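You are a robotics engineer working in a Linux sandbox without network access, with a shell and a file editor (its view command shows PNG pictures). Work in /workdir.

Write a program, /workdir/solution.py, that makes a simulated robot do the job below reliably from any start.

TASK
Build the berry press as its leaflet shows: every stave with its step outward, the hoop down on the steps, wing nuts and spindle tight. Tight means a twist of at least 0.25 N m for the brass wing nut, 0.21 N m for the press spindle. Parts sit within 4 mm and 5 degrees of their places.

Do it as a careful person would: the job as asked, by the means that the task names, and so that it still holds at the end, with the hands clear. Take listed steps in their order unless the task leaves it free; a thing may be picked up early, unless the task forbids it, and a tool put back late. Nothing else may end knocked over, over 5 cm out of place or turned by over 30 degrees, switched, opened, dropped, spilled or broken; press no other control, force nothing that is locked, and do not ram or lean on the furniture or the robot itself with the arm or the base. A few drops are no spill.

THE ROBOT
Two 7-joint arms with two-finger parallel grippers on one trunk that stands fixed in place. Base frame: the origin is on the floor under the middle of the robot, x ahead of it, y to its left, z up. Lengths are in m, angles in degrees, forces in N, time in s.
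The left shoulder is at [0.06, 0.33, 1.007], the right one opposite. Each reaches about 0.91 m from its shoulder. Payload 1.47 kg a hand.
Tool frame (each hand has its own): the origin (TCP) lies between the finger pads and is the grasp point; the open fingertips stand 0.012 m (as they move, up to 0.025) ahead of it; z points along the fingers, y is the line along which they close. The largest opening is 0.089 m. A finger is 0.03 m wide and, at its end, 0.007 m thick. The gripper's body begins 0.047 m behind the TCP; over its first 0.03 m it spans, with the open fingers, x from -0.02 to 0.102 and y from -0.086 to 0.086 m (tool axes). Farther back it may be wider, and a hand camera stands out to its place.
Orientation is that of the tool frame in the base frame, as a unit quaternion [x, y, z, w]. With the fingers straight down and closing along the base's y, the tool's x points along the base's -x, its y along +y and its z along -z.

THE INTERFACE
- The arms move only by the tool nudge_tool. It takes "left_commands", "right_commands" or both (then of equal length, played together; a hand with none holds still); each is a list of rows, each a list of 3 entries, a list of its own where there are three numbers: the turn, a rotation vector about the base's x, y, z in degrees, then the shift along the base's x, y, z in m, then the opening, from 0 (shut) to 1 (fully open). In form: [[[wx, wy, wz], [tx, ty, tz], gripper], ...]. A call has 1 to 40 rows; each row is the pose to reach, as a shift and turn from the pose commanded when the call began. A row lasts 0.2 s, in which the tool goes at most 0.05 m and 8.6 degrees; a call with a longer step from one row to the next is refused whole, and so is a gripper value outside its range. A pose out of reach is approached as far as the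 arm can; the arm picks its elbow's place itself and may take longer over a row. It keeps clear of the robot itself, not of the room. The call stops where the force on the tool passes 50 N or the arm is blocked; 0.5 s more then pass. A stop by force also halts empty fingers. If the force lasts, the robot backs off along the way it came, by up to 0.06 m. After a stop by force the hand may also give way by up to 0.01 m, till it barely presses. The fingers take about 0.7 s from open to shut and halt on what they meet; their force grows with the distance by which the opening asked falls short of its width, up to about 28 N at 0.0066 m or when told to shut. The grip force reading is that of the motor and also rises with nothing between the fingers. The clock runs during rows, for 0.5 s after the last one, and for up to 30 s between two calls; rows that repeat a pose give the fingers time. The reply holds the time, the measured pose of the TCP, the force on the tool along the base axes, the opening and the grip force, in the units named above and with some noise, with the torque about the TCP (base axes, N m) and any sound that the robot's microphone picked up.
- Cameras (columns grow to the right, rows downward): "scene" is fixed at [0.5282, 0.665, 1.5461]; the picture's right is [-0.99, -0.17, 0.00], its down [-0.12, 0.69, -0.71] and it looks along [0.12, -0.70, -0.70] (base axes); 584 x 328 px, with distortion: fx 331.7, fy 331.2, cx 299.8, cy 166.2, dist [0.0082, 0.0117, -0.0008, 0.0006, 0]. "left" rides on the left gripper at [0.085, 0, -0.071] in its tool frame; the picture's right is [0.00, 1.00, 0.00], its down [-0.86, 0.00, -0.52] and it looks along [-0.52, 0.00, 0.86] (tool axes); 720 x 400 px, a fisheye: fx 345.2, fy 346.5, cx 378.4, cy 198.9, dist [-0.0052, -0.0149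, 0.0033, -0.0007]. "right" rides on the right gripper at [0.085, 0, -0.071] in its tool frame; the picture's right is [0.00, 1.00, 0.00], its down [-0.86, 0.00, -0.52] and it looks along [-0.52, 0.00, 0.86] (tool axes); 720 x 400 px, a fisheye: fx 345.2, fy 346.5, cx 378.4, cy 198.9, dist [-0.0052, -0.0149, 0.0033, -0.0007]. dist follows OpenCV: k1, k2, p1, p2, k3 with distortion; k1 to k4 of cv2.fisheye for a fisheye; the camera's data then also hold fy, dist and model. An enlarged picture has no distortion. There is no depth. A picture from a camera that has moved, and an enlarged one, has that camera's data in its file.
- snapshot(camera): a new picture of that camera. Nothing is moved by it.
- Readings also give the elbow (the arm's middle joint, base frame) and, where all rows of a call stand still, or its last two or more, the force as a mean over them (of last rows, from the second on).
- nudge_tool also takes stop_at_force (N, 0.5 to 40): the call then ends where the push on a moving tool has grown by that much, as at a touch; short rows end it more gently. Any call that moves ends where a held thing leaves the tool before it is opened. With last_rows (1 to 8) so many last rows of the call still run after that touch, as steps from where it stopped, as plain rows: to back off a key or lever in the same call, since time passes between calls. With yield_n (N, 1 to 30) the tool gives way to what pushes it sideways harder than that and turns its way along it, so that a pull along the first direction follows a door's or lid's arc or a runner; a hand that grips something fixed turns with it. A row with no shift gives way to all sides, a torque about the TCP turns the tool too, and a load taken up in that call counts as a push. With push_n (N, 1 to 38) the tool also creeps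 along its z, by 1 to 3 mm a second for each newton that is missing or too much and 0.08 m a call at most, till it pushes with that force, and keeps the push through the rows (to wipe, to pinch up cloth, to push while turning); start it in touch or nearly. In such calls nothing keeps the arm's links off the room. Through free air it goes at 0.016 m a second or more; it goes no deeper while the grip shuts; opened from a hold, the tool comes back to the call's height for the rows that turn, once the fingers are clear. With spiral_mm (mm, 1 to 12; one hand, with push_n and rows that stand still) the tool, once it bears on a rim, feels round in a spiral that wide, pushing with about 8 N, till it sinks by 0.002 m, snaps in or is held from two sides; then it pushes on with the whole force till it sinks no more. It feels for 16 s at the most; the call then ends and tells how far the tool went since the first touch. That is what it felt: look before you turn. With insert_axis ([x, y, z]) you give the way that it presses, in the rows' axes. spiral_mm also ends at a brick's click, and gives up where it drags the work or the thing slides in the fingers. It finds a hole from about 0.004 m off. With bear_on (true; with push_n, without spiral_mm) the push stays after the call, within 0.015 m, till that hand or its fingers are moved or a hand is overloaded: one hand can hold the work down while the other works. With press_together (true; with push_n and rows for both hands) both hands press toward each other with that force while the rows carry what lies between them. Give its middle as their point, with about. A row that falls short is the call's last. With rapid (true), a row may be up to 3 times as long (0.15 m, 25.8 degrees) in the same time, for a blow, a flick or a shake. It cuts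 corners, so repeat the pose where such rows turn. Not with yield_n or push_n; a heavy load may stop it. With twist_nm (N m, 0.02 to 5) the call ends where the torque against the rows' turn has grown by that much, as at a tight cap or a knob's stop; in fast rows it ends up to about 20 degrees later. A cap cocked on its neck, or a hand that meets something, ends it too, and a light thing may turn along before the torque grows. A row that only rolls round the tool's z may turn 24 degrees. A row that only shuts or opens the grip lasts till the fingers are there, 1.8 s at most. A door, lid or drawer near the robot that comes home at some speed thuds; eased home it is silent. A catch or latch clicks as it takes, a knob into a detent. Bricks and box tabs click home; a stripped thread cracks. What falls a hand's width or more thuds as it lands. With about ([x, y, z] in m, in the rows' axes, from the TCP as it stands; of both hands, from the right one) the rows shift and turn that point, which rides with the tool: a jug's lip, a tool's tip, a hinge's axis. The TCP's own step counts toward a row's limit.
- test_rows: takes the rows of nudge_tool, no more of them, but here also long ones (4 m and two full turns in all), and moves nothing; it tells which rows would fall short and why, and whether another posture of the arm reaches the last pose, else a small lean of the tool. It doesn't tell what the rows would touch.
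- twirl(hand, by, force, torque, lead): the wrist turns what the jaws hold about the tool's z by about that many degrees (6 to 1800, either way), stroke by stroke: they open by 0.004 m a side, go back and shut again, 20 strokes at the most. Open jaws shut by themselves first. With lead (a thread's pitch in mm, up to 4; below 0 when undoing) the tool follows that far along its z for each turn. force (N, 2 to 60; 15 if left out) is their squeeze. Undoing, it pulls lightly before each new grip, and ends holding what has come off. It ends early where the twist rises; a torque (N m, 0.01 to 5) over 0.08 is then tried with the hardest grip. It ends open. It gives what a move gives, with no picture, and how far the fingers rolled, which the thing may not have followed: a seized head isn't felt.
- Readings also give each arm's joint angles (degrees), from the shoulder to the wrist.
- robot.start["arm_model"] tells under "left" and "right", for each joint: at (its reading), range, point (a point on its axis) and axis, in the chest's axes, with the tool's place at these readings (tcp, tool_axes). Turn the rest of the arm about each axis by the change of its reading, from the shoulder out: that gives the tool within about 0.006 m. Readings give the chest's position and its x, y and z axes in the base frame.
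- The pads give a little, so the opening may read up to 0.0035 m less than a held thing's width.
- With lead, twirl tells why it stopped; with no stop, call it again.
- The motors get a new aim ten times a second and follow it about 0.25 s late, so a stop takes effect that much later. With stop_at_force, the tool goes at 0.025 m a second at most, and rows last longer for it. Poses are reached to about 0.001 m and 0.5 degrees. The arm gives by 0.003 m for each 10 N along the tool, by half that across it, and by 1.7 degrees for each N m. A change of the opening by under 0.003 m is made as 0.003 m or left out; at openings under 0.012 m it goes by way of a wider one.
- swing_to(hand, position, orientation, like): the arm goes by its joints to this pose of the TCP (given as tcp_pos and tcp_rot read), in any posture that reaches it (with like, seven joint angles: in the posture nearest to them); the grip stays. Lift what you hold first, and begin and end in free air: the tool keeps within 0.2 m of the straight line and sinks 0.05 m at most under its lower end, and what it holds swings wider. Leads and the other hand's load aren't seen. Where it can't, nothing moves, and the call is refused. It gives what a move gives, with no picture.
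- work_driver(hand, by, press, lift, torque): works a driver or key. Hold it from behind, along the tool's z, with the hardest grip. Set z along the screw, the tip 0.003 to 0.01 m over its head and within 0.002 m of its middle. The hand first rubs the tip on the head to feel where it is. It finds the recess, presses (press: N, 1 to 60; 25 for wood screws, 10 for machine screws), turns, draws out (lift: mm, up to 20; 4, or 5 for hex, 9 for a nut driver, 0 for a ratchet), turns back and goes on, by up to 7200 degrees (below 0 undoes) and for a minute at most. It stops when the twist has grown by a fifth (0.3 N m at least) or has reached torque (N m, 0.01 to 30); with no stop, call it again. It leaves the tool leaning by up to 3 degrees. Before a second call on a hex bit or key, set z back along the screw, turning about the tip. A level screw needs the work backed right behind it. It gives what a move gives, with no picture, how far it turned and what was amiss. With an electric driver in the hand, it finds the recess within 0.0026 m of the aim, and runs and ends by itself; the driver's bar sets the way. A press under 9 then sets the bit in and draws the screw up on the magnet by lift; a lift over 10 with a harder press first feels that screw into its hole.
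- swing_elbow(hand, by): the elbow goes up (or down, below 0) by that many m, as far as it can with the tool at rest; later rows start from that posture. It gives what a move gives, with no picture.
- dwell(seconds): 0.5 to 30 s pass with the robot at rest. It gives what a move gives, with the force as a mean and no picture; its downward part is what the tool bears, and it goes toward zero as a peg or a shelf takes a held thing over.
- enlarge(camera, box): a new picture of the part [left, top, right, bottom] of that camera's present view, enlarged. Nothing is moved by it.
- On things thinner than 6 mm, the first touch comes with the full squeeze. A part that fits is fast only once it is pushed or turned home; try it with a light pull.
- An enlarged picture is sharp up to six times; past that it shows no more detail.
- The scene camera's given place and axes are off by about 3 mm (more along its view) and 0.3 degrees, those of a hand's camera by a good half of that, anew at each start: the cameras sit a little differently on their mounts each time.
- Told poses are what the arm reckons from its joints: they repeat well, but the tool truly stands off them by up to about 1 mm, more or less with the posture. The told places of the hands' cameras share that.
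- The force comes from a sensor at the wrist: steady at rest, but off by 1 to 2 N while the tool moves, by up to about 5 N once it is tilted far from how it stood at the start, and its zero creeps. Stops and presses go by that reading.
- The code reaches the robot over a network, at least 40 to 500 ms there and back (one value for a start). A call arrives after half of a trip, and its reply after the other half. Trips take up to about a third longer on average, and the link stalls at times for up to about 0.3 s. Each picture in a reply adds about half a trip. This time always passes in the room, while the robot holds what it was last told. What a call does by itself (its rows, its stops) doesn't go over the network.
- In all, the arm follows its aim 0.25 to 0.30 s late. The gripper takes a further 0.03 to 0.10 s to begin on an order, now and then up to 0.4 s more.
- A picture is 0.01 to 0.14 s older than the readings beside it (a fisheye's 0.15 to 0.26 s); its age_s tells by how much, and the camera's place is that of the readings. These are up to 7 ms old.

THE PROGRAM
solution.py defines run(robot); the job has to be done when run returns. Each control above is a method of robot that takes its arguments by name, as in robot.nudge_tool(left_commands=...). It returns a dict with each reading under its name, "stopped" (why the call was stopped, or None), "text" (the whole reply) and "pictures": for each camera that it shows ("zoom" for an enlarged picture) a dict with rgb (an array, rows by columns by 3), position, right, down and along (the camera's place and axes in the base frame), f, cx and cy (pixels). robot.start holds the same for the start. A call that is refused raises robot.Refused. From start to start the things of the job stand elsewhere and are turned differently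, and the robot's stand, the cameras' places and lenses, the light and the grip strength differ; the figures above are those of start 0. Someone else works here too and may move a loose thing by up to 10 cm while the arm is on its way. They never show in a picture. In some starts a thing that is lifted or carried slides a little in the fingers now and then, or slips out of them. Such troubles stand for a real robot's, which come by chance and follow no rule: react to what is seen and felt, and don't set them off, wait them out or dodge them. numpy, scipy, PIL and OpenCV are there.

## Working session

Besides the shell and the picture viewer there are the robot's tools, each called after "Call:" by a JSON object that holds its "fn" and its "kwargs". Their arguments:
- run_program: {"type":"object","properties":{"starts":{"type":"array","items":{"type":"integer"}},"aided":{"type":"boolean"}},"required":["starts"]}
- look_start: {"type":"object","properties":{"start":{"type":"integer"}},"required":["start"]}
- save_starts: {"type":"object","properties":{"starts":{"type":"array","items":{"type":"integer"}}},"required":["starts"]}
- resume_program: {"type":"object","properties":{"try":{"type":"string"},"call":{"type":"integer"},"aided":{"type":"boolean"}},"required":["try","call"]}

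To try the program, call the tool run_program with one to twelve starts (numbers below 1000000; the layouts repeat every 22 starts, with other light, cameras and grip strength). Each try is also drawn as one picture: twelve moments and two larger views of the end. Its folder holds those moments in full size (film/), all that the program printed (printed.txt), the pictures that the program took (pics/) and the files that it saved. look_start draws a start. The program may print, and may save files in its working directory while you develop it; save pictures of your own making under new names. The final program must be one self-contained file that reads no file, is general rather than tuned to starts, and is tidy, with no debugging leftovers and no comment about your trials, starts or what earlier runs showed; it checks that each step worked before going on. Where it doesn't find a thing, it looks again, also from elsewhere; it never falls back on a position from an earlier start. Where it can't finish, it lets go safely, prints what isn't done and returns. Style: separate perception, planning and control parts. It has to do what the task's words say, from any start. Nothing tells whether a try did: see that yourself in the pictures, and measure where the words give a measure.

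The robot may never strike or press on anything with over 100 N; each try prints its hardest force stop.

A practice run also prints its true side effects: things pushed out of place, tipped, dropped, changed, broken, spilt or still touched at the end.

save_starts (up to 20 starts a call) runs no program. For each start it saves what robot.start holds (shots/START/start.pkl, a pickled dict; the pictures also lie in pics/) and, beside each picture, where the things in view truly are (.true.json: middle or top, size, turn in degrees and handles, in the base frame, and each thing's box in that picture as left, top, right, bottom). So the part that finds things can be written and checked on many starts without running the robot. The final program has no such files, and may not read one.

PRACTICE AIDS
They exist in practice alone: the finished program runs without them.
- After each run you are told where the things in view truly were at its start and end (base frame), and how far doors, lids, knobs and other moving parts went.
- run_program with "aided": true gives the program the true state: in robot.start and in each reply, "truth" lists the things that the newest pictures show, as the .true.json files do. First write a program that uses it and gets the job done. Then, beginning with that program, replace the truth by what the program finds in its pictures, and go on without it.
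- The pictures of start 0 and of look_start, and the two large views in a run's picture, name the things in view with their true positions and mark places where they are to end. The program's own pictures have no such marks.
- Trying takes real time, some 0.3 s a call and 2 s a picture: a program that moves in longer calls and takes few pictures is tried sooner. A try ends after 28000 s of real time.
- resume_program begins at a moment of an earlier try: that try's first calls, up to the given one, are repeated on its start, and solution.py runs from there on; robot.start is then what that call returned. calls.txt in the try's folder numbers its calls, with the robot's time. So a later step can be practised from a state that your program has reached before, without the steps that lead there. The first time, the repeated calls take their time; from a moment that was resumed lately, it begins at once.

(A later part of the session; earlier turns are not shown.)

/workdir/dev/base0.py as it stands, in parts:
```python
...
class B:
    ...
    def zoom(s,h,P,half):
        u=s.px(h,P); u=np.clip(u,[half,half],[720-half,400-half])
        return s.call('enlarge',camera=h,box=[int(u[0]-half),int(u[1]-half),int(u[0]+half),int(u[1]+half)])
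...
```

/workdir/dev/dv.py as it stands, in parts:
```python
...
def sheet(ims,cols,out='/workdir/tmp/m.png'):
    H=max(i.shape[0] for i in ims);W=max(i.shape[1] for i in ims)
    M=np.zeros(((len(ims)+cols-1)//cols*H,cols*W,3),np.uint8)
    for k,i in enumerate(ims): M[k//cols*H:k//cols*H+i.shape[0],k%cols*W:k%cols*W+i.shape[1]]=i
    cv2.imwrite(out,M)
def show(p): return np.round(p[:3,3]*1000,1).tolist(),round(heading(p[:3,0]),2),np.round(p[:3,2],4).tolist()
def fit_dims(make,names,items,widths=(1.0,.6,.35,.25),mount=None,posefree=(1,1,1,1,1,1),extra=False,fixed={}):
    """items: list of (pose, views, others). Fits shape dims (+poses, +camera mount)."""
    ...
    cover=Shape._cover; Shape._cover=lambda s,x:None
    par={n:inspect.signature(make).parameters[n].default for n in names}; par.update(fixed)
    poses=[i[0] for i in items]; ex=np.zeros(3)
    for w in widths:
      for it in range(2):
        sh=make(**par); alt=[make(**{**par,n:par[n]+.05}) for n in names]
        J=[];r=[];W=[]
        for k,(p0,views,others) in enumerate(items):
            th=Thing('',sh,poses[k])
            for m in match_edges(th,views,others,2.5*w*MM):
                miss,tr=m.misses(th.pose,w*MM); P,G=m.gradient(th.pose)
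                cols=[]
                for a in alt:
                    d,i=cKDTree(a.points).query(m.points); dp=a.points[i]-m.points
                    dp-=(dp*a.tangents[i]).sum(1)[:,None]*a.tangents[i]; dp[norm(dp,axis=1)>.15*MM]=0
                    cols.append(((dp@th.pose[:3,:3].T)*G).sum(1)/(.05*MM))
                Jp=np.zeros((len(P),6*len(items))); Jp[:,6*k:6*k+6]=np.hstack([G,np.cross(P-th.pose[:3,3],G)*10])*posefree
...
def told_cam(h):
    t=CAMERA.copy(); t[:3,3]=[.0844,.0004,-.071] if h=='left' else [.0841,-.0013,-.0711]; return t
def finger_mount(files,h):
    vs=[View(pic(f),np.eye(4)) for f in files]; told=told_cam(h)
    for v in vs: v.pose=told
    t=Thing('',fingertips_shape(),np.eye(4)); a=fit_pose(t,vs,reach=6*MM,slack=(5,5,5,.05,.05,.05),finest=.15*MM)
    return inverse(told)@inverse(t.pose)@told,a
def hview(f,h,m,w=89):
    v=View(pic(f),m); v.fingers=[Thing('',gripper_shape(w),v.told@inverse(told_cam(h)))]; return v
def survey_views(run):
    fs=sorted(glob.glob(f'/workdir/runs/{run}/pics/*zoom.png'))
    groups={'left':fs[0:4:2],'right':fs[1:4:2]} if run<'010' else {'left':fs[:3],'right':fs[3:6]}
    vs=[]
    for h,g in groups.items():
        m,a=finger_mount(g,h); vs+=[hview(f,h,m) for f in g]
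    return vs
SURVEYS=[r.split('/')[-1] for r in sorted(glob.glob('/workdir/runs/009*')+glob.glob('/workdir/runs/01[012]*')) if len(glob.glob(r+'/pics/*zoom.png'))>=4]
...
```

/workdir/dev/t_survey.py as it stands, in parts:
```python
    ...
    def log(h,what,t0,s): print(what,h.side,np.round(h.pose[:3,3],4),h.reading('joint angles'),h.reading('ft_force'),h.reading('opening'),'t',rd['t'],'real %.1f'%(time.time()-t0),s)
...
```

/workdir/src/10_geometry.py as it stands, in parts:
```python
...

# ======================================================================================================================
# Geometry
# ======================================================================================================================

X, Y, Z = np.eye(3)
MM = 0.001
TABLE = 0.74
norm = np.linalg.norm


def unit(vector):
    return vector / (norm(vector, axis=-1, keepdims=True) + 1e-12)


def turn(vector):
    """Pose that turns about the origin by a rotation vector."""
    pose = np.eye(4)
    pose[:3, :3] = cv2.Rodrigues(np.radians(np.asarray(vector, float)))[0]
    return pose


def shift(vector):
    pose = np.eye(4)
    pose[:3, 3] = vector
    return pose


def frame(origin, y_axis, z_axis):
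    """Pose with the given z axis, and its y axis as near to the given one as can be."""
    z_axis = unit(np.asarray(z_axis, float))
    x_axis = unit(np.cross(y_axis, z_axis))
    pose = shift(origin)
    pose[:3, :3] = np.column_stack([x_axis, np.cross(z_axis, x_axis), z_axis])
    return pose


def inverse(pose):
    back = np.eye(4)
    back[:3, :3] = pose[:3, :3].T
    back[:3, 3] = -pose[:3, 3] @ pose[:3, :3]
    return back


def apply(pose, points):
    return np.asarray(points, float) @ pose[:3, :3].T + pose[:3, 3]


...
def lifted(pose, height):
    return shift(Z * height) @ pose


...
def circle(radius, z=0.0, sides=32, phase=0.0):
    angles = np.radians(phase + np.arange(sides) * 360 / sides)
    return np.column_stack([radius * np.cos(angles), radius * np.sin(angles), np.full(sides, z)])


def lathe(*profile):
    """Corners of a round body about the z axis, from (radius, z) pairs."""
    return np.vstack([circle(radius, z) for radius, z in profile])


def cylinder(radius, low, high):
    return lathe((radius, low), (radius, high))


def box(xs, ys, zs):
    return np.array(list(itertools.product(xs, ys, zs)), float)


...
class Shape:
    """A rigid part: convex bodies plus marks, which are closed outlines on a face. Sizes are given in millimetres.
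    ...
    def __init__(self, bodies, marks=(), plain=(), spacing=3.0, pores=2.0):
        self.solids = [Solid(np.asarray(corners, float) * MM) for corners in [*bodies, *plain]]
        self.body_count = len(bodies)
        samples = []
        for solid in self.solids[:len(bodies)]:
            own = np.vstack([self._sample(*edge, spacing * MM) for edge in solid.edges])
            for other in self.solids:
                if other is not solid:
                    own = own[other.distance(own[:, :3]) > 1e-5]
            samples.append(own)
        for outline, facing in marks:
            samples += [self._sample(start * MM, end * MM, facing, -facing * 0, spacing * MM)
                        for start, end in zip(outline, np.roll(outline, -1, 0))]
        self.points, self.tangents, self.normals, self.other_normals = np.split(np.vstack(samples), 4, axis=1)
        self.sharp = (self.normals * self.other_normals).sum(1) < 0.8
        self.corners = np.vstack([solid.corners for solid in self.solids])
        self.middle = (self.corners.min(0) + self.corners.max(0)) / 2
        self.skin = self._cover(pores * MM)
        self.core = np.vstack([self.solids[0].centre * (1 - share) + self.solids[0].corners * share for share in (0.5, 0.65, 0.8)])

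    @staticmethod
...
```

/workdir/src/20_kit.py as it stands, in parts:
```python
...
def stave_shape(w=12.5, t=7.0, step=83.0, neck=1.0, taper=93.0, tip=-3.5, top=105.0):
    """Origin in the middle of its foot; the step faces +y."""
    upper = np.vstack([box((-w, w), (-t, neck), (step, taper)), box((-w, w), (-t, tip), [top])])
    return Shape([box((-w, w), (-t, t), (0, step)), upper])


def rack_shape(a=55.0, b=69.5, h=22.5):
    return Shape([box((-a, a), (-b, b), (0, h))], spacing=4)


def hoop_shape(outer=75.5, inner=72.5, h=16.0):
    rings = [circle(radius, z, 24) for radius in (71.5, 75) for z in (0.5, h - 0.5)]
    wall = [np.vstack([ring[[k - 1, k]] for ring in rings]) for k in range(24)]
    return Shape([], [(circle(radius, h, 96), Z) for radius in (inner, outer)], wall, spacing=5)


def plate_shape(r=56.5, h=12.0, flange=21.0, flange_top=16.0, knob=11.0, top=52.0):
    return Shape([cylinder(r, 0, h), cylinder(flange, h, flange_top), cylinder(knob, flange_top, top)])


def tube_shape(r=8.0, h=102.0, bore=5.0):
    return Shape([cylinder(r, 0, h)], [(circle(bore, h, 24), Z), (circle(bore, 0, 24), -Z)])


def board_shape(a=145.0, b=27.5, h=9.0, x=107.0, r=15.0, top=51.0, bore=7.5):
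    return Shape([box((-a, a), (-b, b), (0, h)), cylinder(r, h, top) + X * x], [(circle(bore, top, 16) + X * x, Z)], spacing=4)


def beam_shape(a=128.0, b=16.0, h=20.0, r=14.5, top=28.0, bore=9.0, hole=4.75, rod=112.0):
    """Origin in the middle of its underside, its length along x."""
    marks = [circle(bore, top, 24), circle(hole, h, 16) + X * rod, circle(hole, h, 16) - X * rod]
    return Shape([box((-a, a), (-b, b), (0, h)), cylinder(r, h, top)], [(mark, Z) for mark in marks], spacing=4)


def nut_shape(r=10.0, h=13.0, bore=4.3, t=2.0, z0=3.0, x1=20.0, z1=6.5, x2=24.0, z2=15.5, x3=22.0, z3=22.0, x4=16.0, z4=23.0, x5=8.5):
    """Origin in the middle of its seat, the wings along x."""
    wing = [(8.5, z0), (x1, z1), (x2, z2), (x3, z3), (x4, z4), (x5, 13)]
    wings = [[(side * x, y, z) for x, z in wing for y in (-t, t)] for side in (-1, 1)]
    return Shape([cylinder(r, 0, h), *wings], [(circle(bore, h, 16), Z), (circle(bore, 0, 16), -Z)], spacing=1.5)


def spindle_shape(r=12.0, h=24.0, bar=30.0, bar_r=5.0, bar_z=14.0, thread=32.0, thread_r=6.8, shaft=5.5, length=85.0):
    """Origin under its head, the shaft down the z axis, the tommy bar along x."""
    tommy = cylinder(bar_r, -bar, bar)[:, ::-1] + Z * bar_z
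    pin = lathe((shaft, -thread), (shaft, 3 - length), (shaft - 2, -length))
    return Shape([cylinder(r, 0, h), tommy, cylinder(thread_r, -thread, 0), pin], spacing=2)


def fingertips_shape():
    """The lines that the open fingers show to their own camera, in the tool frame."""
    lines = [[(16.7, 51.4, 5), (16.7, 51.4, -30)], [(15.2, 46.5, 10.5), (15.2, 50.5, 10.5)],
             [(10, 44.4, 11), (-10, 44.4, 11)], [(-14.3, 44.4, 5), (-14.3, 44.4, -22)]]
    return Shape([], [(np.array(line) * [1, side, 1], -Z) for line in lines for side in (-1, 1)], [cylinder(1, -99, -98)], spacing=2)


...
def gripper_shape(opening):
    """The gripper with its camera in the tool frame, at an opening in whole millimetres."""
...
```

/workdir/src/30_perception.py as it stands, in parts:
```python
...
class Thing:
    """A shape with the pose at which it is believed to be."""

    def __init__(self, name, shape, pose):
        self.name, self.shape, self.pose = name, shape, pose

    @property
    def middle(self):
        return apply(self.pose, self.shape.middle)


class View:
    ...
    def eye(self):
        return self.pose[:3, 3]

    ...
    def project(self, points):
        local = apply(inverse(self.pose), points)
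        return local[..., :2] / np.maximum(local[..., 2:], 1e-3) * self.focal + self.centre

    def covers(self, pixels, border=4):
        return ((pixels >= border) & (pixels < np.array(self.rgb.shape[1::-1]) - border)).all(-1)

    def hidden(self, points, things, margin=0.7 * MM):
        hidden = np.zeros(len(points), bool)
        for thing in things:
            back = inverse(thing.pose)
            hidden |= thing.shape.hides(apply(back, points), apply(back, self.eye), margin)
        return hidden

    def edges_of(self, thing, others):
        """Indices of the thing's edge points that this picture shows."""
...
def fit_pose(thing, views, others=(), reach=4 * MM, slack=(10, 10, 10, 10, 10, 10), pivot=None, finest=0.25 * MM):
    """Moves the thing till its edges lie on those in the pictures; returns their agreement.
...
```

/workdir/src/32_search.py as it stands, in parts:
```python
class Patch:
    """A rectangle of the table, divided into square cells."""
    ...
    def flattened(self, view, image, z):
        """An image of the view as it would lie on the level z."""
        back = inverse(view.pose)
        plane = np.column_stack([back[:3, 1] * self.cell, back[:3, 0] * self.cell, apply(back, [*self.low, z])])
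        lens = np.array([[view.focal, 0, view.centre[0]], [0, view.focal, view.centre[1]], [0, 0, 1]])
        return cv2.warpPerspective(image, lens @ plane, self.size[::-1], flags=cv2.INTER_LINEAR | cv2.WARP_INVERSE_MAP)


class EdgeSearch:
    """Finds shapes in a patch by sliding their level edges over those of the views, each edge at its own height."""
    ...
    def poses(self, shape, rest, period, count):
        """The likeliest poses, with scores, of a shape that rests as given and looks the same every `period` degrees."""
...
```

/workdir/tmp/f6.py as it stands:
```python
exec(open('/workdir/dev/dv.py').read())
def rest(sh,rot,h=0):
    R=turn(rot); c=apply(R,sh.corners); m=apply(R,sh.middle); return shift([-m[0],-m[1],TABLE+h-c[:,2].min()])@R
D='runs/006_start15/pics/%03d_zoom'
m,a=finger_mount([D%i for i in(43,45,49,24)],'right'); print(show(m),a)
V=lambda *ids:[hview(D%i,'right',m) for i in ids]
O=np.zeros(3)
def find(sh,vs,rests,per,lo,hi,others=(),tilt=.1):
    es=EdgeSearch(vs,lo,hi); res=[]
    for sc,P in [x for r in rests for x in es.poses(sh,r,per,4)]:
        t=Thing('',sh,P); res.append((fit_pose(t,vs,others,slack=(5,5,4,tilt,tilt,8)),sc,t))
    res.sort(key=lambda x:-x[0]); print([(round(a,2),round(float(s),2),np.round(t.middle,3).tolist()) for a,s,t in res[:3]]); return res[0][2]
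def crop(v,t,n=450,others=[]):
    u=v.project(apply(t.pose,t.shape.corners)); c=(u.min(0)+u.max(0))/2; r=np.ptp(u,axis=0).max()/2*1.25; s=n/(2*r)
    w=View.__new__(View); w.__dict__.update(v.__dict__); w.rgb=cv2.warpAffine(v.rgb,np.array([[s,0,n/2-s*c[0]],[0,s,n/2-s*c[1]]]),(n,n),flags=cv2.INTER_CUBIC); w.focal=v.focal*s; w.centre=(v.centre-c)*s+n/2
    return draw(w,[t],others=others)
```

View /workdir/tmp/m.png

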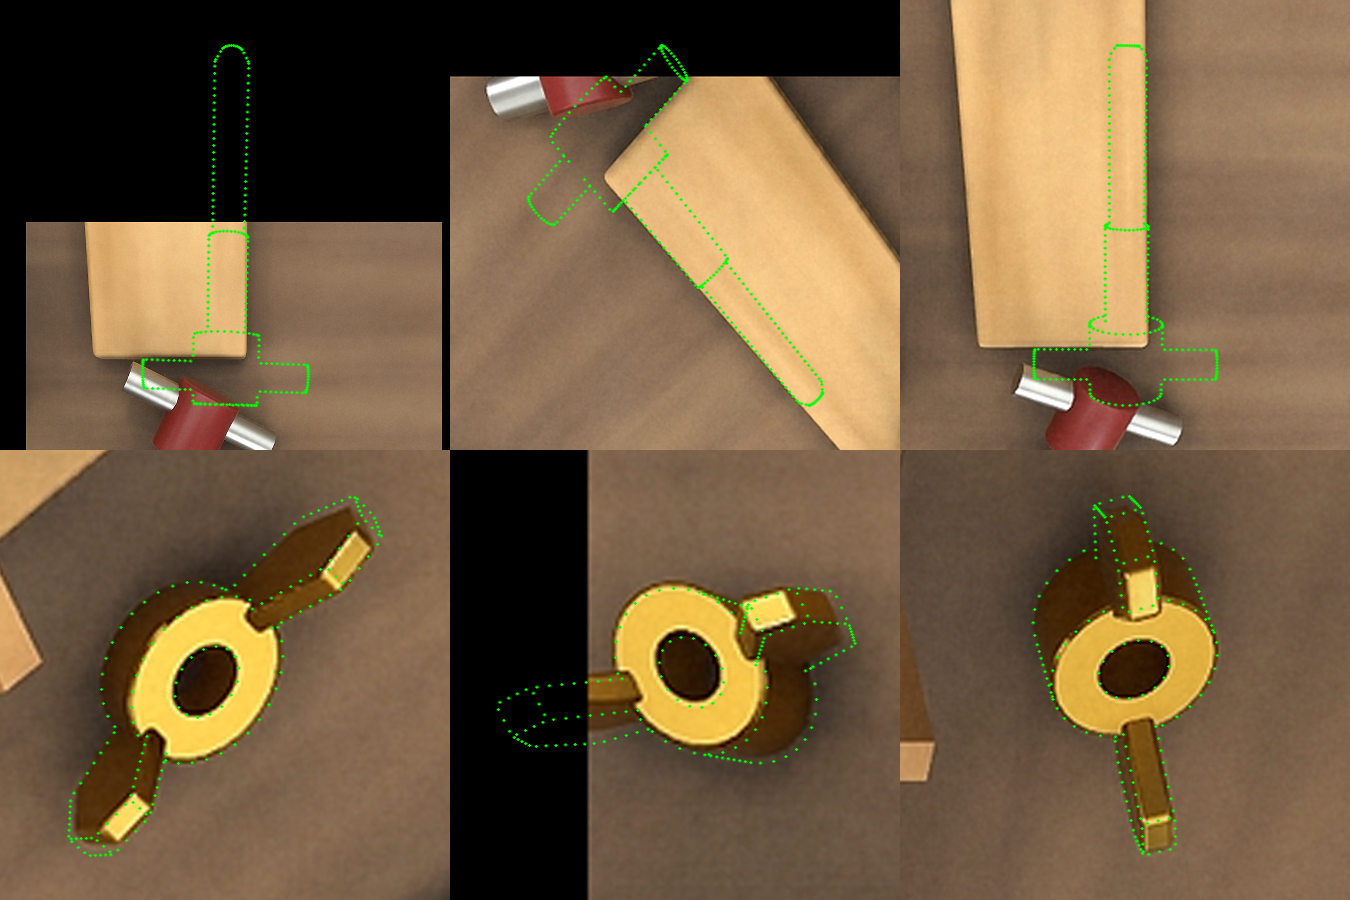

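```bash
cd /workdir; cat > tmp/a.py <<'E'
exec(open('tmp/f6.py').read())
ims=[]
sh=spindle_shape(); vs=V(51,43,49,45); t=find(sh,vs,[rest(sh,X*90,h) for h in(0,.006)],360,(.45,-.45),(.55,-.3),tilt=8)
sh,ps,_=fit_dims(spindle_shape,'r h bar bar_r bar_z thread_r shaft length'.split(),[(t.pose,vs,[])],widths=(2,1.5,1,.6,.35)); t=Thing('',sh,ps[0]); ims+=[crop(v,t,675) for v in (vs[0],vs[2])]
sh=nut_shape(); vs=V(43,45,49,30,32,35,40); t=find(sh,vs,[rest(sh,O)],180,(.6,-.3),(.75,-.2))
sh,ps,_=fit_dims(nut_shape,'r h bore t x1 z1 x2 z2 x3 z3 x4 z4 x5'.split(),[(t.pose,vs,[])],posefree=(1,1,1,0,0,1)); t=Thing('',sh,ps[0]); 
a=np.hstack([crop(v,t) for v in vs if len(v.edges_of(t,[]))][-3:])
sheet([np.hstack(ims),a],1)
E
python tmp/a.py
```

```text
([0.0, -2.6, -0.9], np.float64(-0.01), [-0.0, -0.0, 1.0]) 0.9542688725923256
[(0.53, 0.39, [0.493, -0.354, 0.748]), (0.49, 0.29, [0.469, -0.394, 0.751]), (0.43, 0.29, [0.486, -0.393, 0.756])]
spindle_shape {'r': 11.67, 'h': 25.3, 'bar': 28.52, 'bar_r': 5.04, 'bar_z': 15.88, 'thread_r': 4.89, 'shaft': 5.76, 'length': 82.6} trust 0.39 rms 0.265 
   ([520.0, -368.2, 750.9], np.float64(62.7), [0.8742, -0.4681, 0.129])
[(0.61, 0.39, [0.681, -0.243, 0.751]), (0.25, 0.17, [0.666, -0.257, 0.751]), (0.23, 0.16, [0.742, -0.252, 0.751])]
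nut_shape {'r': 9.8, 'h': 12.85, 'bore': 4.15, 't': 1.96, 'x1': 19.01, 'z1': 8.0, 'x2': 22.64, 'z2': 16.03, 'x3': 21.19, 'z3': 22.88, 'x4': 15.17, 'z4': 23.07, 'x5': 7.97} trust 0.40 rms 0.214 
   ([680.7, -243.4, 739.3], np.float64(107.08), [-0.0, 0.0, 1.0])
```

View /workdir/tmp/m.png

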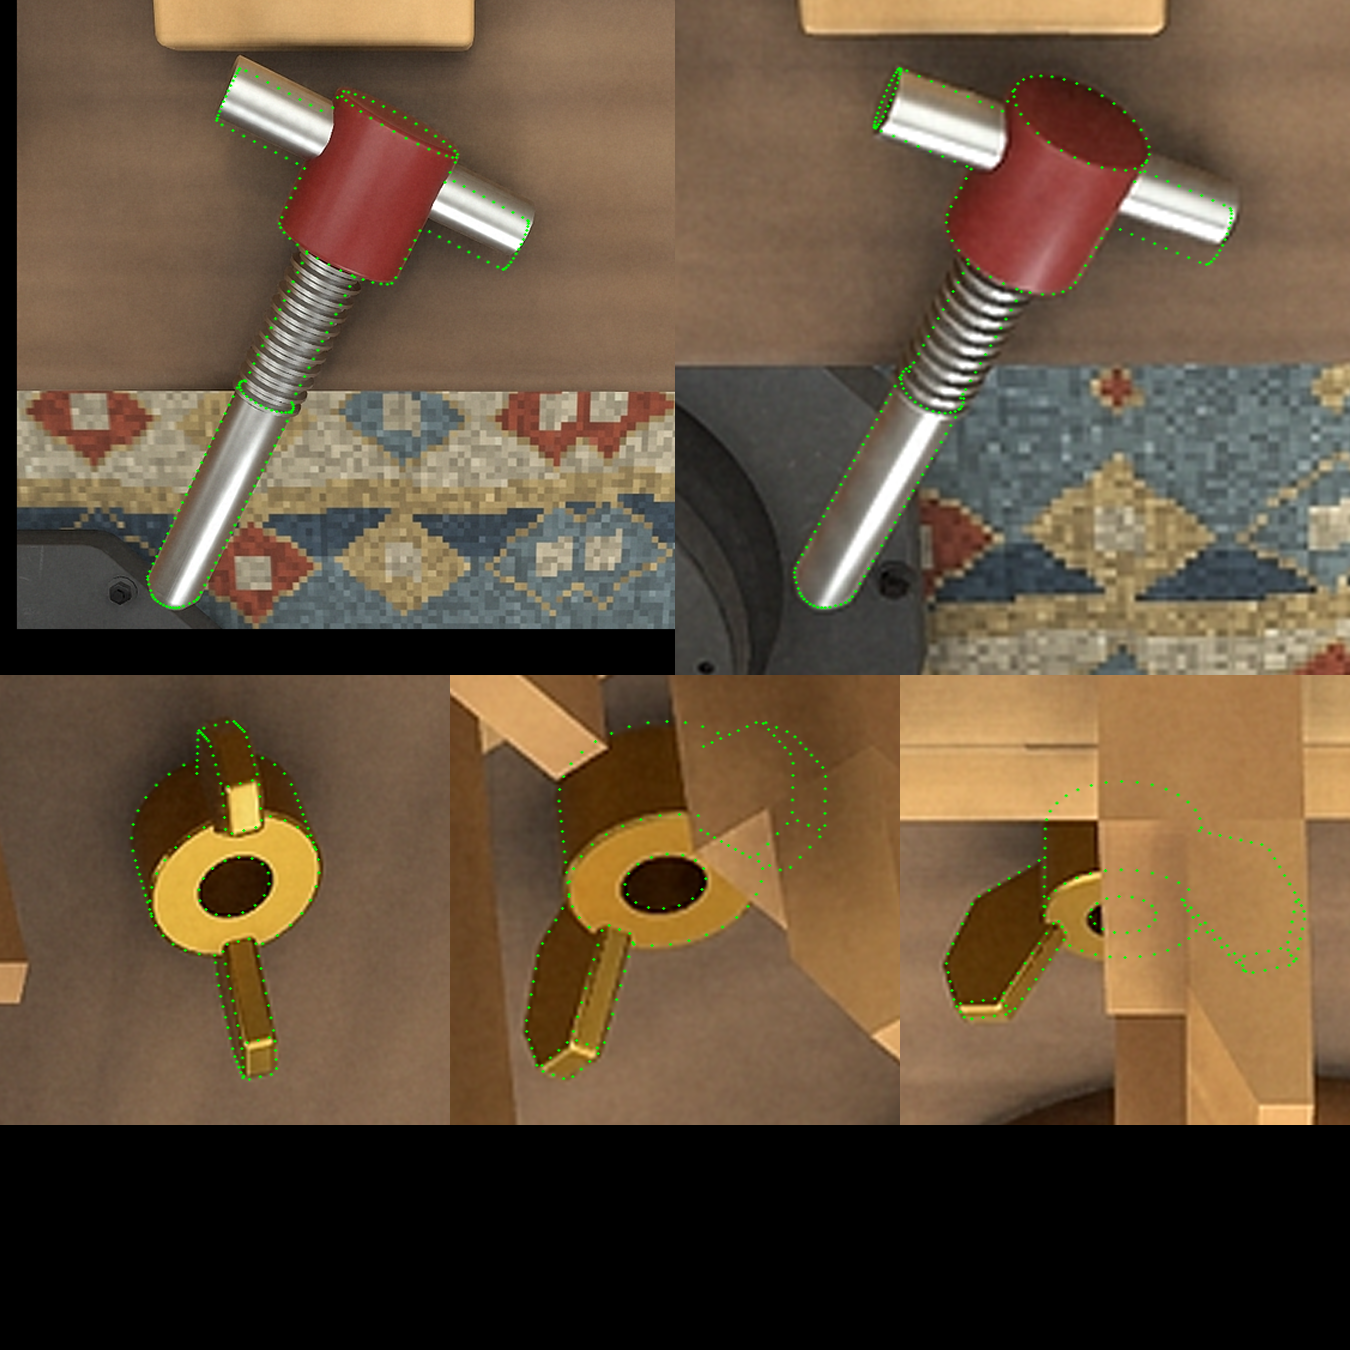

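```bash
cd /workdir; cat > tmp/a.py <<'E'
exec(open('tmp/f6.py').read())
ims=[]; L=(1,1,1,0,0,1)
tr=json.load(open('shots/15/pics/000_scene.true.json'))['things']
def go(make,names,t,vs,n=1,others=[],**k):
    sh,ps,_=fit_dims(make,names.split(),[(t.pose,vs,others)],posefree=L,**k); t=Thing('',sh,ps[0]); ims.extend(crop(v,t,others=others) for v in vs[:n]); return t
sh=plate_shape(); vs=V(40,45,43,21); go(plate_shape,'r h flange flange_top knob',find(sh,vs,[rest(sh,O)],0,(.7,-.3),(.9,-.1)),vs,2,widths=(2,1,.6,.35))
sh=beam_shape(); vs=V(26,24); go(beam_shape,'a b r top bore hole rod',find(sh,vs,[rest(sh,O)],180,(.4,-.2),(.7,.2)),vs,1)
sh=tube_shape(); vs=V(43,45,49); t=go(tube_shape,'r bore',find(sh,vs,[rest(sh,O,.009)],0,(.6,-.45),(.8,-.3)),vs,1)
sh=board_shape(); go(board_shape,'a b x r top bore',find(sh,vs,[rest(sh,O)],360,(.5,-.5),(.9,-.2)),vs,1,widths=(2,1,.6,.35))
sh=stave_shape(); st=[Thing('',sh,shift([*x['centre'][:2],.748])@turn(Z*x['yaw'])) for x in tr if x['name']=='oak stave' and x['centre'][1]<0]; vs=V(35,32,30,36)
print([round(fit_pose(t,vs,st,reach=.003,slack=(3,3,3,.1,.1,2)),2) for t in st])
rk=rack_shape(); r=go(rack_shape,'a b h',find(rk,vs,[rest(rk,O)],180,(.45,-.35),(.7,-.1),st),vs,2,st)
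sh,ps,_=fit_dims(stave_shape,'w t step neck tip'.split(),[(t.pose,vs,[x for x in st if x is not t]+[r]) for t in st],posefree=L); st=[Thing('',sh,p) for p in ps]; ims.append(crop(vs[1],st[0],others=st+[r]))
print([np.round(apply(inverse(r.pose),p[:3,3])*1000,1).tolist() for p in ps])
D='runs/008_start15/pics/%03d_zoom'; fs=sorted(glob.glob('runs/008_start15/pics/*zoom.png')); m,a=finger_mount(fs[:4],'left'); print(show(m),a); vs=[hview(D%i,'left',m) for i in(4,5,7,8)]
sh=hoop_shape(); go(hoop_shape,'outer inner',find(sh,vs,[rest(sh,O)],0,(.6,.1),(.95,.45)),vs,0)
sheet(ims,4)
E
python tmp/a.py 2>&1 | sed 's/np.float64//'; python -c "
import cv2;i=cv2.imread('tmp/m.png');cv2.imwrite('tmp/m.png',cv2.resize(i,None,fx=.85,fy=.85,interpolation=cv2.INTER_AREA))"
```

```text
([0.0, -2.6, -0.9], (-0.01), [-0.0, -0.0, 1.0]) 0.9542688725923256
[(0.81, 0.52, [0.794, -0.225, 0.768]), (0.14, 0.15, [0.813, -0.194, 0.767]), (0.06, 0.15, [0.819, -0.252, 0.766])]
plate_shape {'r': 56.63, 'h': 12.94, 'flange': 21.92, 'flange_top': 17.2, 'knob': 11.98} trust 0.51 rms 0.170 
   ([794.9, -225.2, 741.0], (0.18), [-0.0003, -0.0, 1.0])
[(0.93, 0.48, [0.56, 0.0, 0.756]), (0.63, 0.33, [0.561, -0.028, 0.758]), (0.62, 0.29, [0.561, 0.023, 0.758])]
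beam_shape {'a': 125.55, 'b': 15.78, 'r': 14.53, 'top': 26.0, 'bore': 8.56, 'hole': 4.55, 'rod': 110.05} trust 0.58 rms 0.173 
   ([561.9, -0.3, 746.6], (89.87), [-0.0003, -0.0001, 1.0])
[(0.69, 0.59, [0.684, -0.365, 0.8]), (0.64, 0.59, [0.739, -0.365, 0.801]), (0.35, 0.31, [0.751, -0.351, 0.797])]
tube_shape {'r': 8.75, 'bore': 5.53} trust 0.57 rms 0.160 
   ([684.9, -365.5, 748.8], (2.74), [0.0001, 0.0004, 1.0])
[(0.7, 0.59, [0.7, -0.365, 0.767]), (0.56, 0.42, [0.652, -0.365, 0.767]), (0.52, 0.39, [0.68, -0.365, 0.767])]
board_shape {'a': 145.29, 'b': 27.94, 'x': 110.6, 'r': 16.02, 'top': 47.31, 'bore': 7.72} trust 0.57 rms 0.214 
   ([699.7, -365.3, 740.7], (-0.16), [-0.0001, 0.0008, 1.0])
[0.8, 0.85, 0.85, 0.75, 0.92, 0.85]
[(0.9, 0.41, [0.59, -0.235, 0.752]), (0.67, 0.37, [0.589, -0.255, 0.752]), (0.62, 0.29, [0.604, -0.22, 0.752])]
rack_shape {'a': 54.99, 'b': 69.97, 'h': 22.22} trust 0.52 rms 0.150 
   ([589.5, -235.0, 741.2], (-0.17), [0.0, 0.0006, 1.0])
stave_shape {'w': 12.55, 't': 7.08, 'step': 83.32, 'neck': 1.08, 'tip': -3.48} trust 0.59 rms 0.096 
   ([561.7, -187.1, 747.4], (179.97), [-0.0, 0.0007, 1.0])
   ([561.6, -235.1, 747.5], (179.88), [0.0001, 0.0003, 1.0])
   ([561.4, -283.1, 747.6], (179.6), [-0.0, 0.0001, 1.0])
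[[-27.9, 47.9, 6.3], [-28.0, -0.2, 6.3], [-28.0, -48.2, 6.4], [28.3, 47.8, 6.3], [28.2, -0.2, 6.3], [28.2, -48.3, 6.4]]
([0.0, 0.6, -0.1], (0.0), [0.0, 0.0, 1.0]) 0.0
[(0.47, 0.65, [0.764, 0.246, 0.748]), (0.17, 0.11, [0.761, 0.392, 0.748]), (0.16, 0.13, [0.792, 0.387, 0.749])]
hoop_shape {'outer': 73.71, 'inner': 71.75} trust 0.47 rms 0.140 
   ([763.7, 245.7, 741.2], (-4.26), [-0.0002, 0.0, 1.0])
```

View /workdir/tmp/m.png

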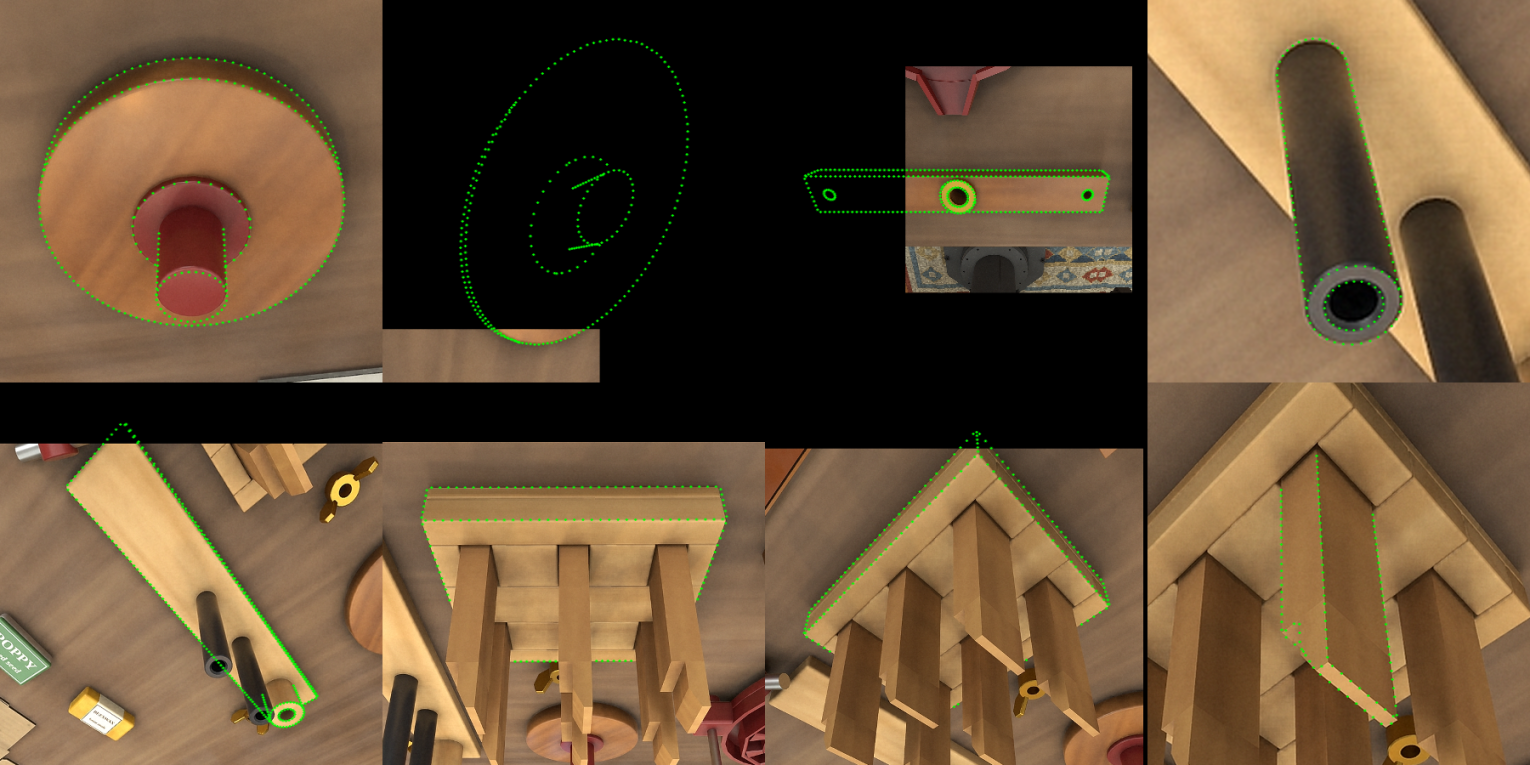

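```bash
cd /workdir; cp src/20_kit.py dev/kit_parametric.py; python - <<'E'
s=open('/workdir/src/20_kit.py').read()
g=s[s.index('def fingertips_shape'):]
k='''# ======================================================================================================================
# The kit and the gripper (the shapes are given in millimetres)
# ======================================================================================================================

class Kind:
    """A kind of part.

    `paint` maps a colour to points inside the part that show it. `rests` are the turns from upright to the ways in
    which it can lie. It looks the same every `period` degrees about its z axis (0: it is round). Each of its `grips`
    is the point between the pads, the line along which they close, the part's width there, and a cost.
    """

    def __init__(self, name, shape, paint, period=360, rests=(), grips=(), flips=False):
        self.name, self.shape, self.period = name, shape, period
        self.paint = {colour: np.asarray(points, float) * MM for colour, points in paint.items()}
        self.rests = [self._resting(turn(rotation)) for rotation in [Z * 0, *rests]]
        self.twins = [turn(Z * angle) for angle in range(0, 360, period or 15)]
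        if flips:
            self.twins += [shift(2 * shape.middle) @ turn(X * 180) @ twin for twin in self.twins]
        self.grips = [(np.asarray(point, float) * MM, line, width * MM, cost) for point, line, width, cost in grips]

    def _resting(self, turned):
        middle = apply(turned, self.shape.middle)
        return shift([-middle[0], -middle[1], TABLE - apply(turned, self.shape.corners)[:, 2].min()]) @ turned


def dotted(start, end, count=6):
    return np.linspace(start, end, count)


def pan_kind():
    """Origin on the table under its middle; the rods stand on the x axis, the spout points along -y."""
    corner = 1 / np.cos(np.radians(15))
    ring = np.vstack([circle(80.6 * corner, z, 12) for z in (12, 37.7)])
    dish = np.vstack([circle(99.2, z, 30, 90) for z in (0, 29.3)])
    lugs = [box((side * 94, side * 125.6), (-13.5, 13.5), (6, 27.9)) for side in (-1, 1)]
    rods = [cylinder(4, 27.9, 147) + X * side * 112 for side in (-1, 1)]
    threads = [lathe((3.7, 147), (3.7, 169.8), (2.8, 171)) + X * side * 112 for side in (-1, 1)]
    spout = np.vstack([box((-21, 21), [-92], (6, 28)), box((-11, 11), [-119], (6, 17))])
    wedge = np.array([[63.3, -2.7, 37.7], [77.7, -6.5, 37.7], [77.7, 6.5, 37.7], [63.3, 2.7, 37.7]])
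    marks = [circle(58.3 * corner, 37.7, 12), circle(94.8, 29.3, 30, 90), circle(99.2, 29.3, 30, 90)]
    marks += [apply(turn(Z * angle), wedge) for angle in range(0, 360, 30)]
    shape = Shape([ring, *lugs, *threads], [(mark, Z) for mark in marks], [dish, spout, *rods], spacing=4)
    return Kind("pan", shape, {"red": [*circle(90, 25, 12), *box((-5, 0, 5), (-106, -110, -114), [15])]})


def stave_kind():
    """Origin in the middle of its foot; the step faces +y."""
    upper = np.vstack([box((-12.5, 12.5), (-7, 1), (83, 93)), box((-12.5, 12.5), (-7, -3.5), [105])])
    return Kind("stave", Shape([box((-12.5, 12.5), (-7, 7), (0, 83)), upper]), {"wood": dotted([0, 0, 35], [0, -4, 98])},
                rests=[X * 90, X * -90, Y * 90, Y * -90],
                grips=[([0, 0, 71], Y, 14, 0), ([0, 0, 52], Y, 14, 1.5), ([0, 0, 71], X, 25, 2), ([0, 0, 52], X, 25, 2.5)])


def rack_kind():
    return Kind("rack", Shape([box((-55, 55), (-70, 70), (0, 23.5))], spacing=4), {"wood": box((-48, 0, 48), (-62, 0, 62), [21])}, 180)


def hoop_kind():
    rings = [circle(radius, z, 24) for radius in (72, 75) for z in (0, 15.5)]
    wall = [np.vstack([ring[[k - 1, k]] for ring in rings]) for k in range(24)]
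    shape = Shape([], [(circle(radius, z, 96), facing) for radius in (72, 74.5) for z, facing in ((16, Z), (0, -Z))], wall, spacing=5)
    shape.middle = Z * 8 * MM
    return Kind("hoop", shape, {"steel": circle(73.2, 15.5, 24)}, 0, grips=[([73.2, 0, 12], X, 4, 0)])


def plate_kind():
    shape = Shape([cylinder(56.8, 0, 14), cylinder(22, 14, 18), cylinder(12, 18, 51.7)])
    return Kind("plate", shape, {"red": dotted(Z * 18, Z * 50), "wood": circle(42, 13, 10)}, 0, [X * 140], [(Z * 44, Y, 24, 0)])


def tube_kind():
    shape = Shape([cylinder(8.85, 0, 101)], [(circle(5.6, 101, 24), Z), (circle(5.6, 0, 24), -Z)])
    return Kind("tube", shape, {"black": dotted(Z * 8, Z * 93, 8)}, 0, [X * 90], [(Z * 84, Y, 18, 0), (Z * 62, Y, 18, 1)], flips=True)


def board_kind():
    shape = Shape([box((-145, 145), (-28, 28), (0, 10)), cylinder(16, 10, 48) + X * 110.5], [(circle(7.7, 48, 16) + X * 110.5, Z)], spacing=4)
    return Kind("board", shape, {"wood": box((-135, -70, 0, 70, 135), (-19, 19), [9])})


def beam_kind():
    """Origin in the middle of its underside, its length along x."""
    marks = [(circle(8.7, 28, 24), Z), *((circle(4.65, 22, 16) + X * side * 112, Z) for side in (-1, 1))]
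    shape = Shape([box((-127.8, 127.8), (-16, 16), (0, 22)), cylinder(14.8, 22, 28)], marks, spacing=4)
    paint = {"wood": box((-122, -90, -50, 50, 90, 122), (-7, 7), [18]), "brass": circle(12, 27, 8)}
    return Kind("beam", shape, paint, 180, [X * 90, Y * 177], [(Z * 13, Y, 32, 0), (Z * 14, Z, 28, 2)])


def nut_kind():
    """Origin in the middle of its seat, the wings along x."""
    wing = [(8, 3), (19, 8), (22.7, 16), (21.2, 23), (15.2, 23), (8, 13)]
    wings = [[(side * x, y, z) for x, z in wing for y in (-2, 2)] for side in (-1, 1)]
    shape = Shape([cylinder(9.9, 0, 13), *wings], [(circle(4.15, 13, 16), Z), (circle(4.15, 0, 16), -Z)], spacing=1.5)
    return Kind("wing nut", shape, {"brass": [*circle(7, 8, 6), *box((-18, -14, 14, 18), [0], [15])]}, 180, [X * 108],
                [(Z * 8.5, Y, 20, 0), (Z * 16, X, 45.5, 1.5)])


def spindle_kind():
    """Origin under its head, the shaft down the z axis, the tommy bar along x."""
    tommy = cylinder(5, -29, 29)[:, ::-1] + Z * 18
    pin = lathe((5.8, -30), (5.8, -80), (3.8, -83))
    shape = Shape([cylinder(11.8, 0, 25.5), tommy, cylinder(6.7, -30, 0), pin], spacing=2)
    paint = {"red": box((-6, 6), [0], (5, 12, 20)), "steel": [*dotted(Z * -35, Z * -76), *box((-25, -18, 18, 25), [0], [18])]}
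    return Kind("spindle", shape, paint, 180, [X * 88, X * 180], [(Z * -17, X, 14, 0), (Z * -17, Y, 14, 0.5), (Z * 18, X, 58, 1.5)])


PAN, STAVE, RACK, HOOP, PLATE = pan_kind(), stave_kind(), rack_kind(), hoop_kind(), plate_kind()
TUBE, BOARD, BEAM, NUT, SPINDLE = tube_kind(), board_kind(), beam_kind(), nut_kind(), spindle_kind()
RACK_SLOTS = box((-28, 28), (-48, 0, 48), [7.7]) * MM


'''
open('/workdir/src/20_kit.py','w').write(k+g)
s=open('/workdir/src/10_geometry.py').read()
s=s.replace('''        self.core = np.vstack([self.solids[0].centre * (1 - share) + self.solids[0].corners * share for share in (0.5, 0.65, 0.8)])
''','')
open('/workdir/src/10_geometry.py','w').write(s)
s=open('/workdir/src/30_perception.py').read()
s=s.replace('''    """A shape with the pose at which it is believed to be."""

    def __init__(self, name, shape, pose):
        self.name, self.shape, self.pose = name, shape, pose
''','''    """A shape with the pose at which it is believed to be."""

    def __init__(self, kind, pose, shape=None):
        self.kind, self.pose, self.shape = kind, pose, shape or kind.shape
''')
open('/workdir/src/30_perception.py','w').write(s)
s=open('/workdir/dev/dv.py').read()
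s=s.replace("Thing('',sh,poses[k])","Thing(None,poses[k],sh)").replace("Thing('',fingertips_shape(),np.eye(4))","Thing(None,np.eye(4),fingertips_shape())").replace("Thing('',gripper_shape(w),v.told@inverse(told_cam(h)))","Thing(None,v.told@inverse(told_cam(h)),gripper_shape(w))")
open('/workdir/dev/dv.py','w').write(s)
E
cat > tmp/det.py <<'E'
import time;t0=time.time()
exec(open('/workdir/dev/dv.py').read()); print(time.time()-t0,[len(k.shape.skin) for k in (PAN,STAVE,HOOP,BOARD)])
import pickle
out={}
def luv(c): return np.log(c+8.0)@np.array([[0.5, 0.5, 0], [1, -1, 0], [0, 1, -1]]).T
for run in SURVEYS[int(sys.argv[1])::2]:
    vs=survey_views(run); es=EdgeSearch(vs,(.44,-.6),(1.,.52)); found=[]
    for K,rests,k in((PAN,PAN.rests,1),(RACK,RACK.rests,2),(HOOP,HOOP.rests,1),(PLATE,PLATE.rests[:1],1),(BOARD,BOARD.rests,1),(BEAM,BEAM.rests[:1],1),(TUBE,[lifted(TUBE.rests[0],.01)],2),(SPINDLE,SPINDLE.rests[1:2],1),(NUT,NUT.rests[:1],1)):
        res=[]
        for sc,P in [x for r in rests for x in es.poses(K.shape,r,K.period if K is not SPINDLE else 360,k+2)]:
            t=Thing(K,P); a=fit_pose(t,vs,found,slack=(5,5,4,.1,.1,8),finest=.5*MM); res.append((a,sc,t))
        res.sort(key=lambda x:-x[0]); found+=[r[2] for r in res[:k] if r[0]>.45]
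    for v in vs:
        P=Patch((.52,-.5),(.86,.36),.004); m=P.flattened(v,v.clear,TABLE)>.99; tb=np.median(luv(P.flattened(v,v.rgb,TABLE)[m]),0); out.setdefault('table',[]).append(np.r_[tb,tb][None])
        for t in found:
            for c,p in t.kind.paint.items():
                p=apply(t.pose,p); u=v.project(p); u=np.rint(u[v.covers(u)&~v.hidden(p,v.fingers+[x for x in found if x is not t])]).astype(int)
                col=luv(v.rgb[u[:,1],u[:,0]]); out.setdefault(t.kind.name+' '+c,[]).append(np.c_[col,col-tb])
pickle.dump(out,open('tmp/col%s.pkl'%sys.argv[1],'wb'))
E
(python tmp/det.py 0 & python tmp/det.py 1; wait); python - <<'E'
import pickle,numpy as np
a,b=[pickle.load(open(f'/workdir/tmp/col{i}.pkl','rb')) for i in(0,1)]
for k in a:
    x=np.vstack(a[k]+b.get(k,[])); print(k.ljust(16),len(x),' | '.join(' '.join('%.2f'%v for v in np.percentile(x[:,j],[8,50,92])) for j in range(6)))
E
```

```text
1.0078315734863281 [38826, 2237, 4824, 11203]
1.1593427658081055 [38826, 2237, 4824, 11203]
table            66 4.75 4.89 5.04 | 0.19 0.25 0.28 | 0.18 0.23 0.30 | 4.75 4.89 5.04 | 0.19 0.25 0.28 | 0.18 0.23 0.30
pan red          885 3.44 4.56 4.92 | 0.22 0.41 1.22 | -0.02 0.09 0.24 | -1.42 -0.29 -0.03 | -0.02 0.16 0.97 | -0.23 -0.18 0.01
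rack wood        533 4.77 5.15 5.41 | 0.20 0.28 0.44 | 0.32 0.42 0.56 | -0.11 0.28 0.50 | -0.03 0.03 0.18 | 0.11 0.18 0.30
hoop steel       726 4.93 5.36 5.57 | 0.00 0.05 0.10 | 0.01 0.04 0.11 | 0.11 0.49 0.75 | -0.24 -0.21 -0.17 | -0.24 -0.19 -0.14
plate red        253 4.25 4.96 5.18 | 0.45 0.57 1.00 | 0.00 0.09 0.27 | -0.69 0.04 0.18 | 0.24 0.33 0.77 | -0.20 -0.15 0.03
plate wood       440 4.94 5.12 5.29 | 0.28 0.34 0.39 | 0.24 0.34 0.45 | 0.04 0.21 0.33 | 0.07 0.10 0.15 | 0.04 0.10 0.19
board wood       317 5.28 5.39 5.51 | 0.11 0.19 0.25 | 0.28 0.35 0.44 | 0.36 0.46 0.55 | -0.10 -0.03 0.01 | 0.07 0.12 0.16
beam wood        377 4.98 5.15 5.28 | 0.26 0.34 0.39 | 0.25 0.34 0.44 | 0.14 0.27 0.38 | 0.05 0.08 0.13 | 0.04 0.10 0.19
beam brass       270 5.04 5.37 5.55 | 0.05 0.20 0.28 | 0.63 0.85 0.95 | 0.15 0.53 0.63 | -0.16 -0.04 0.01 | 0.41 0.63 0.69
tube black       504 2.48 4.23 4.84 | 0.04 0.21 0.30 | 0.00 0.20 0.39 | -2.50 -0.69 -0.10 | -0.19 -0.01 0.08 | -0.23 -0.04 0.14
wing nut brass   299 4.33 5.28 5.53 | 0.03 0.21 0.50 | 0.47 0.82 1.49 | -0.59 0.30 0.58 | -0.16 -0.02 0.27 | 0.27 0.57 1.24
spindle red      128 4.24 4.74 5.17 | 0.34 0.74 0.91 | -0.02 0.05 0.17 | -0.55 -0.20 0.23 | 0.08 0.52 0.69 | -0.23 -0.17 -0.10
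spindle steel    211 4.80 5.31 5.56 | -0.01 0.03 0.16 | 0.00 0.05 0.16 | -0.10 0.37 0.61 | -0.24 -0.18 -0.10 | -0.25 -0.18 -0.08
```

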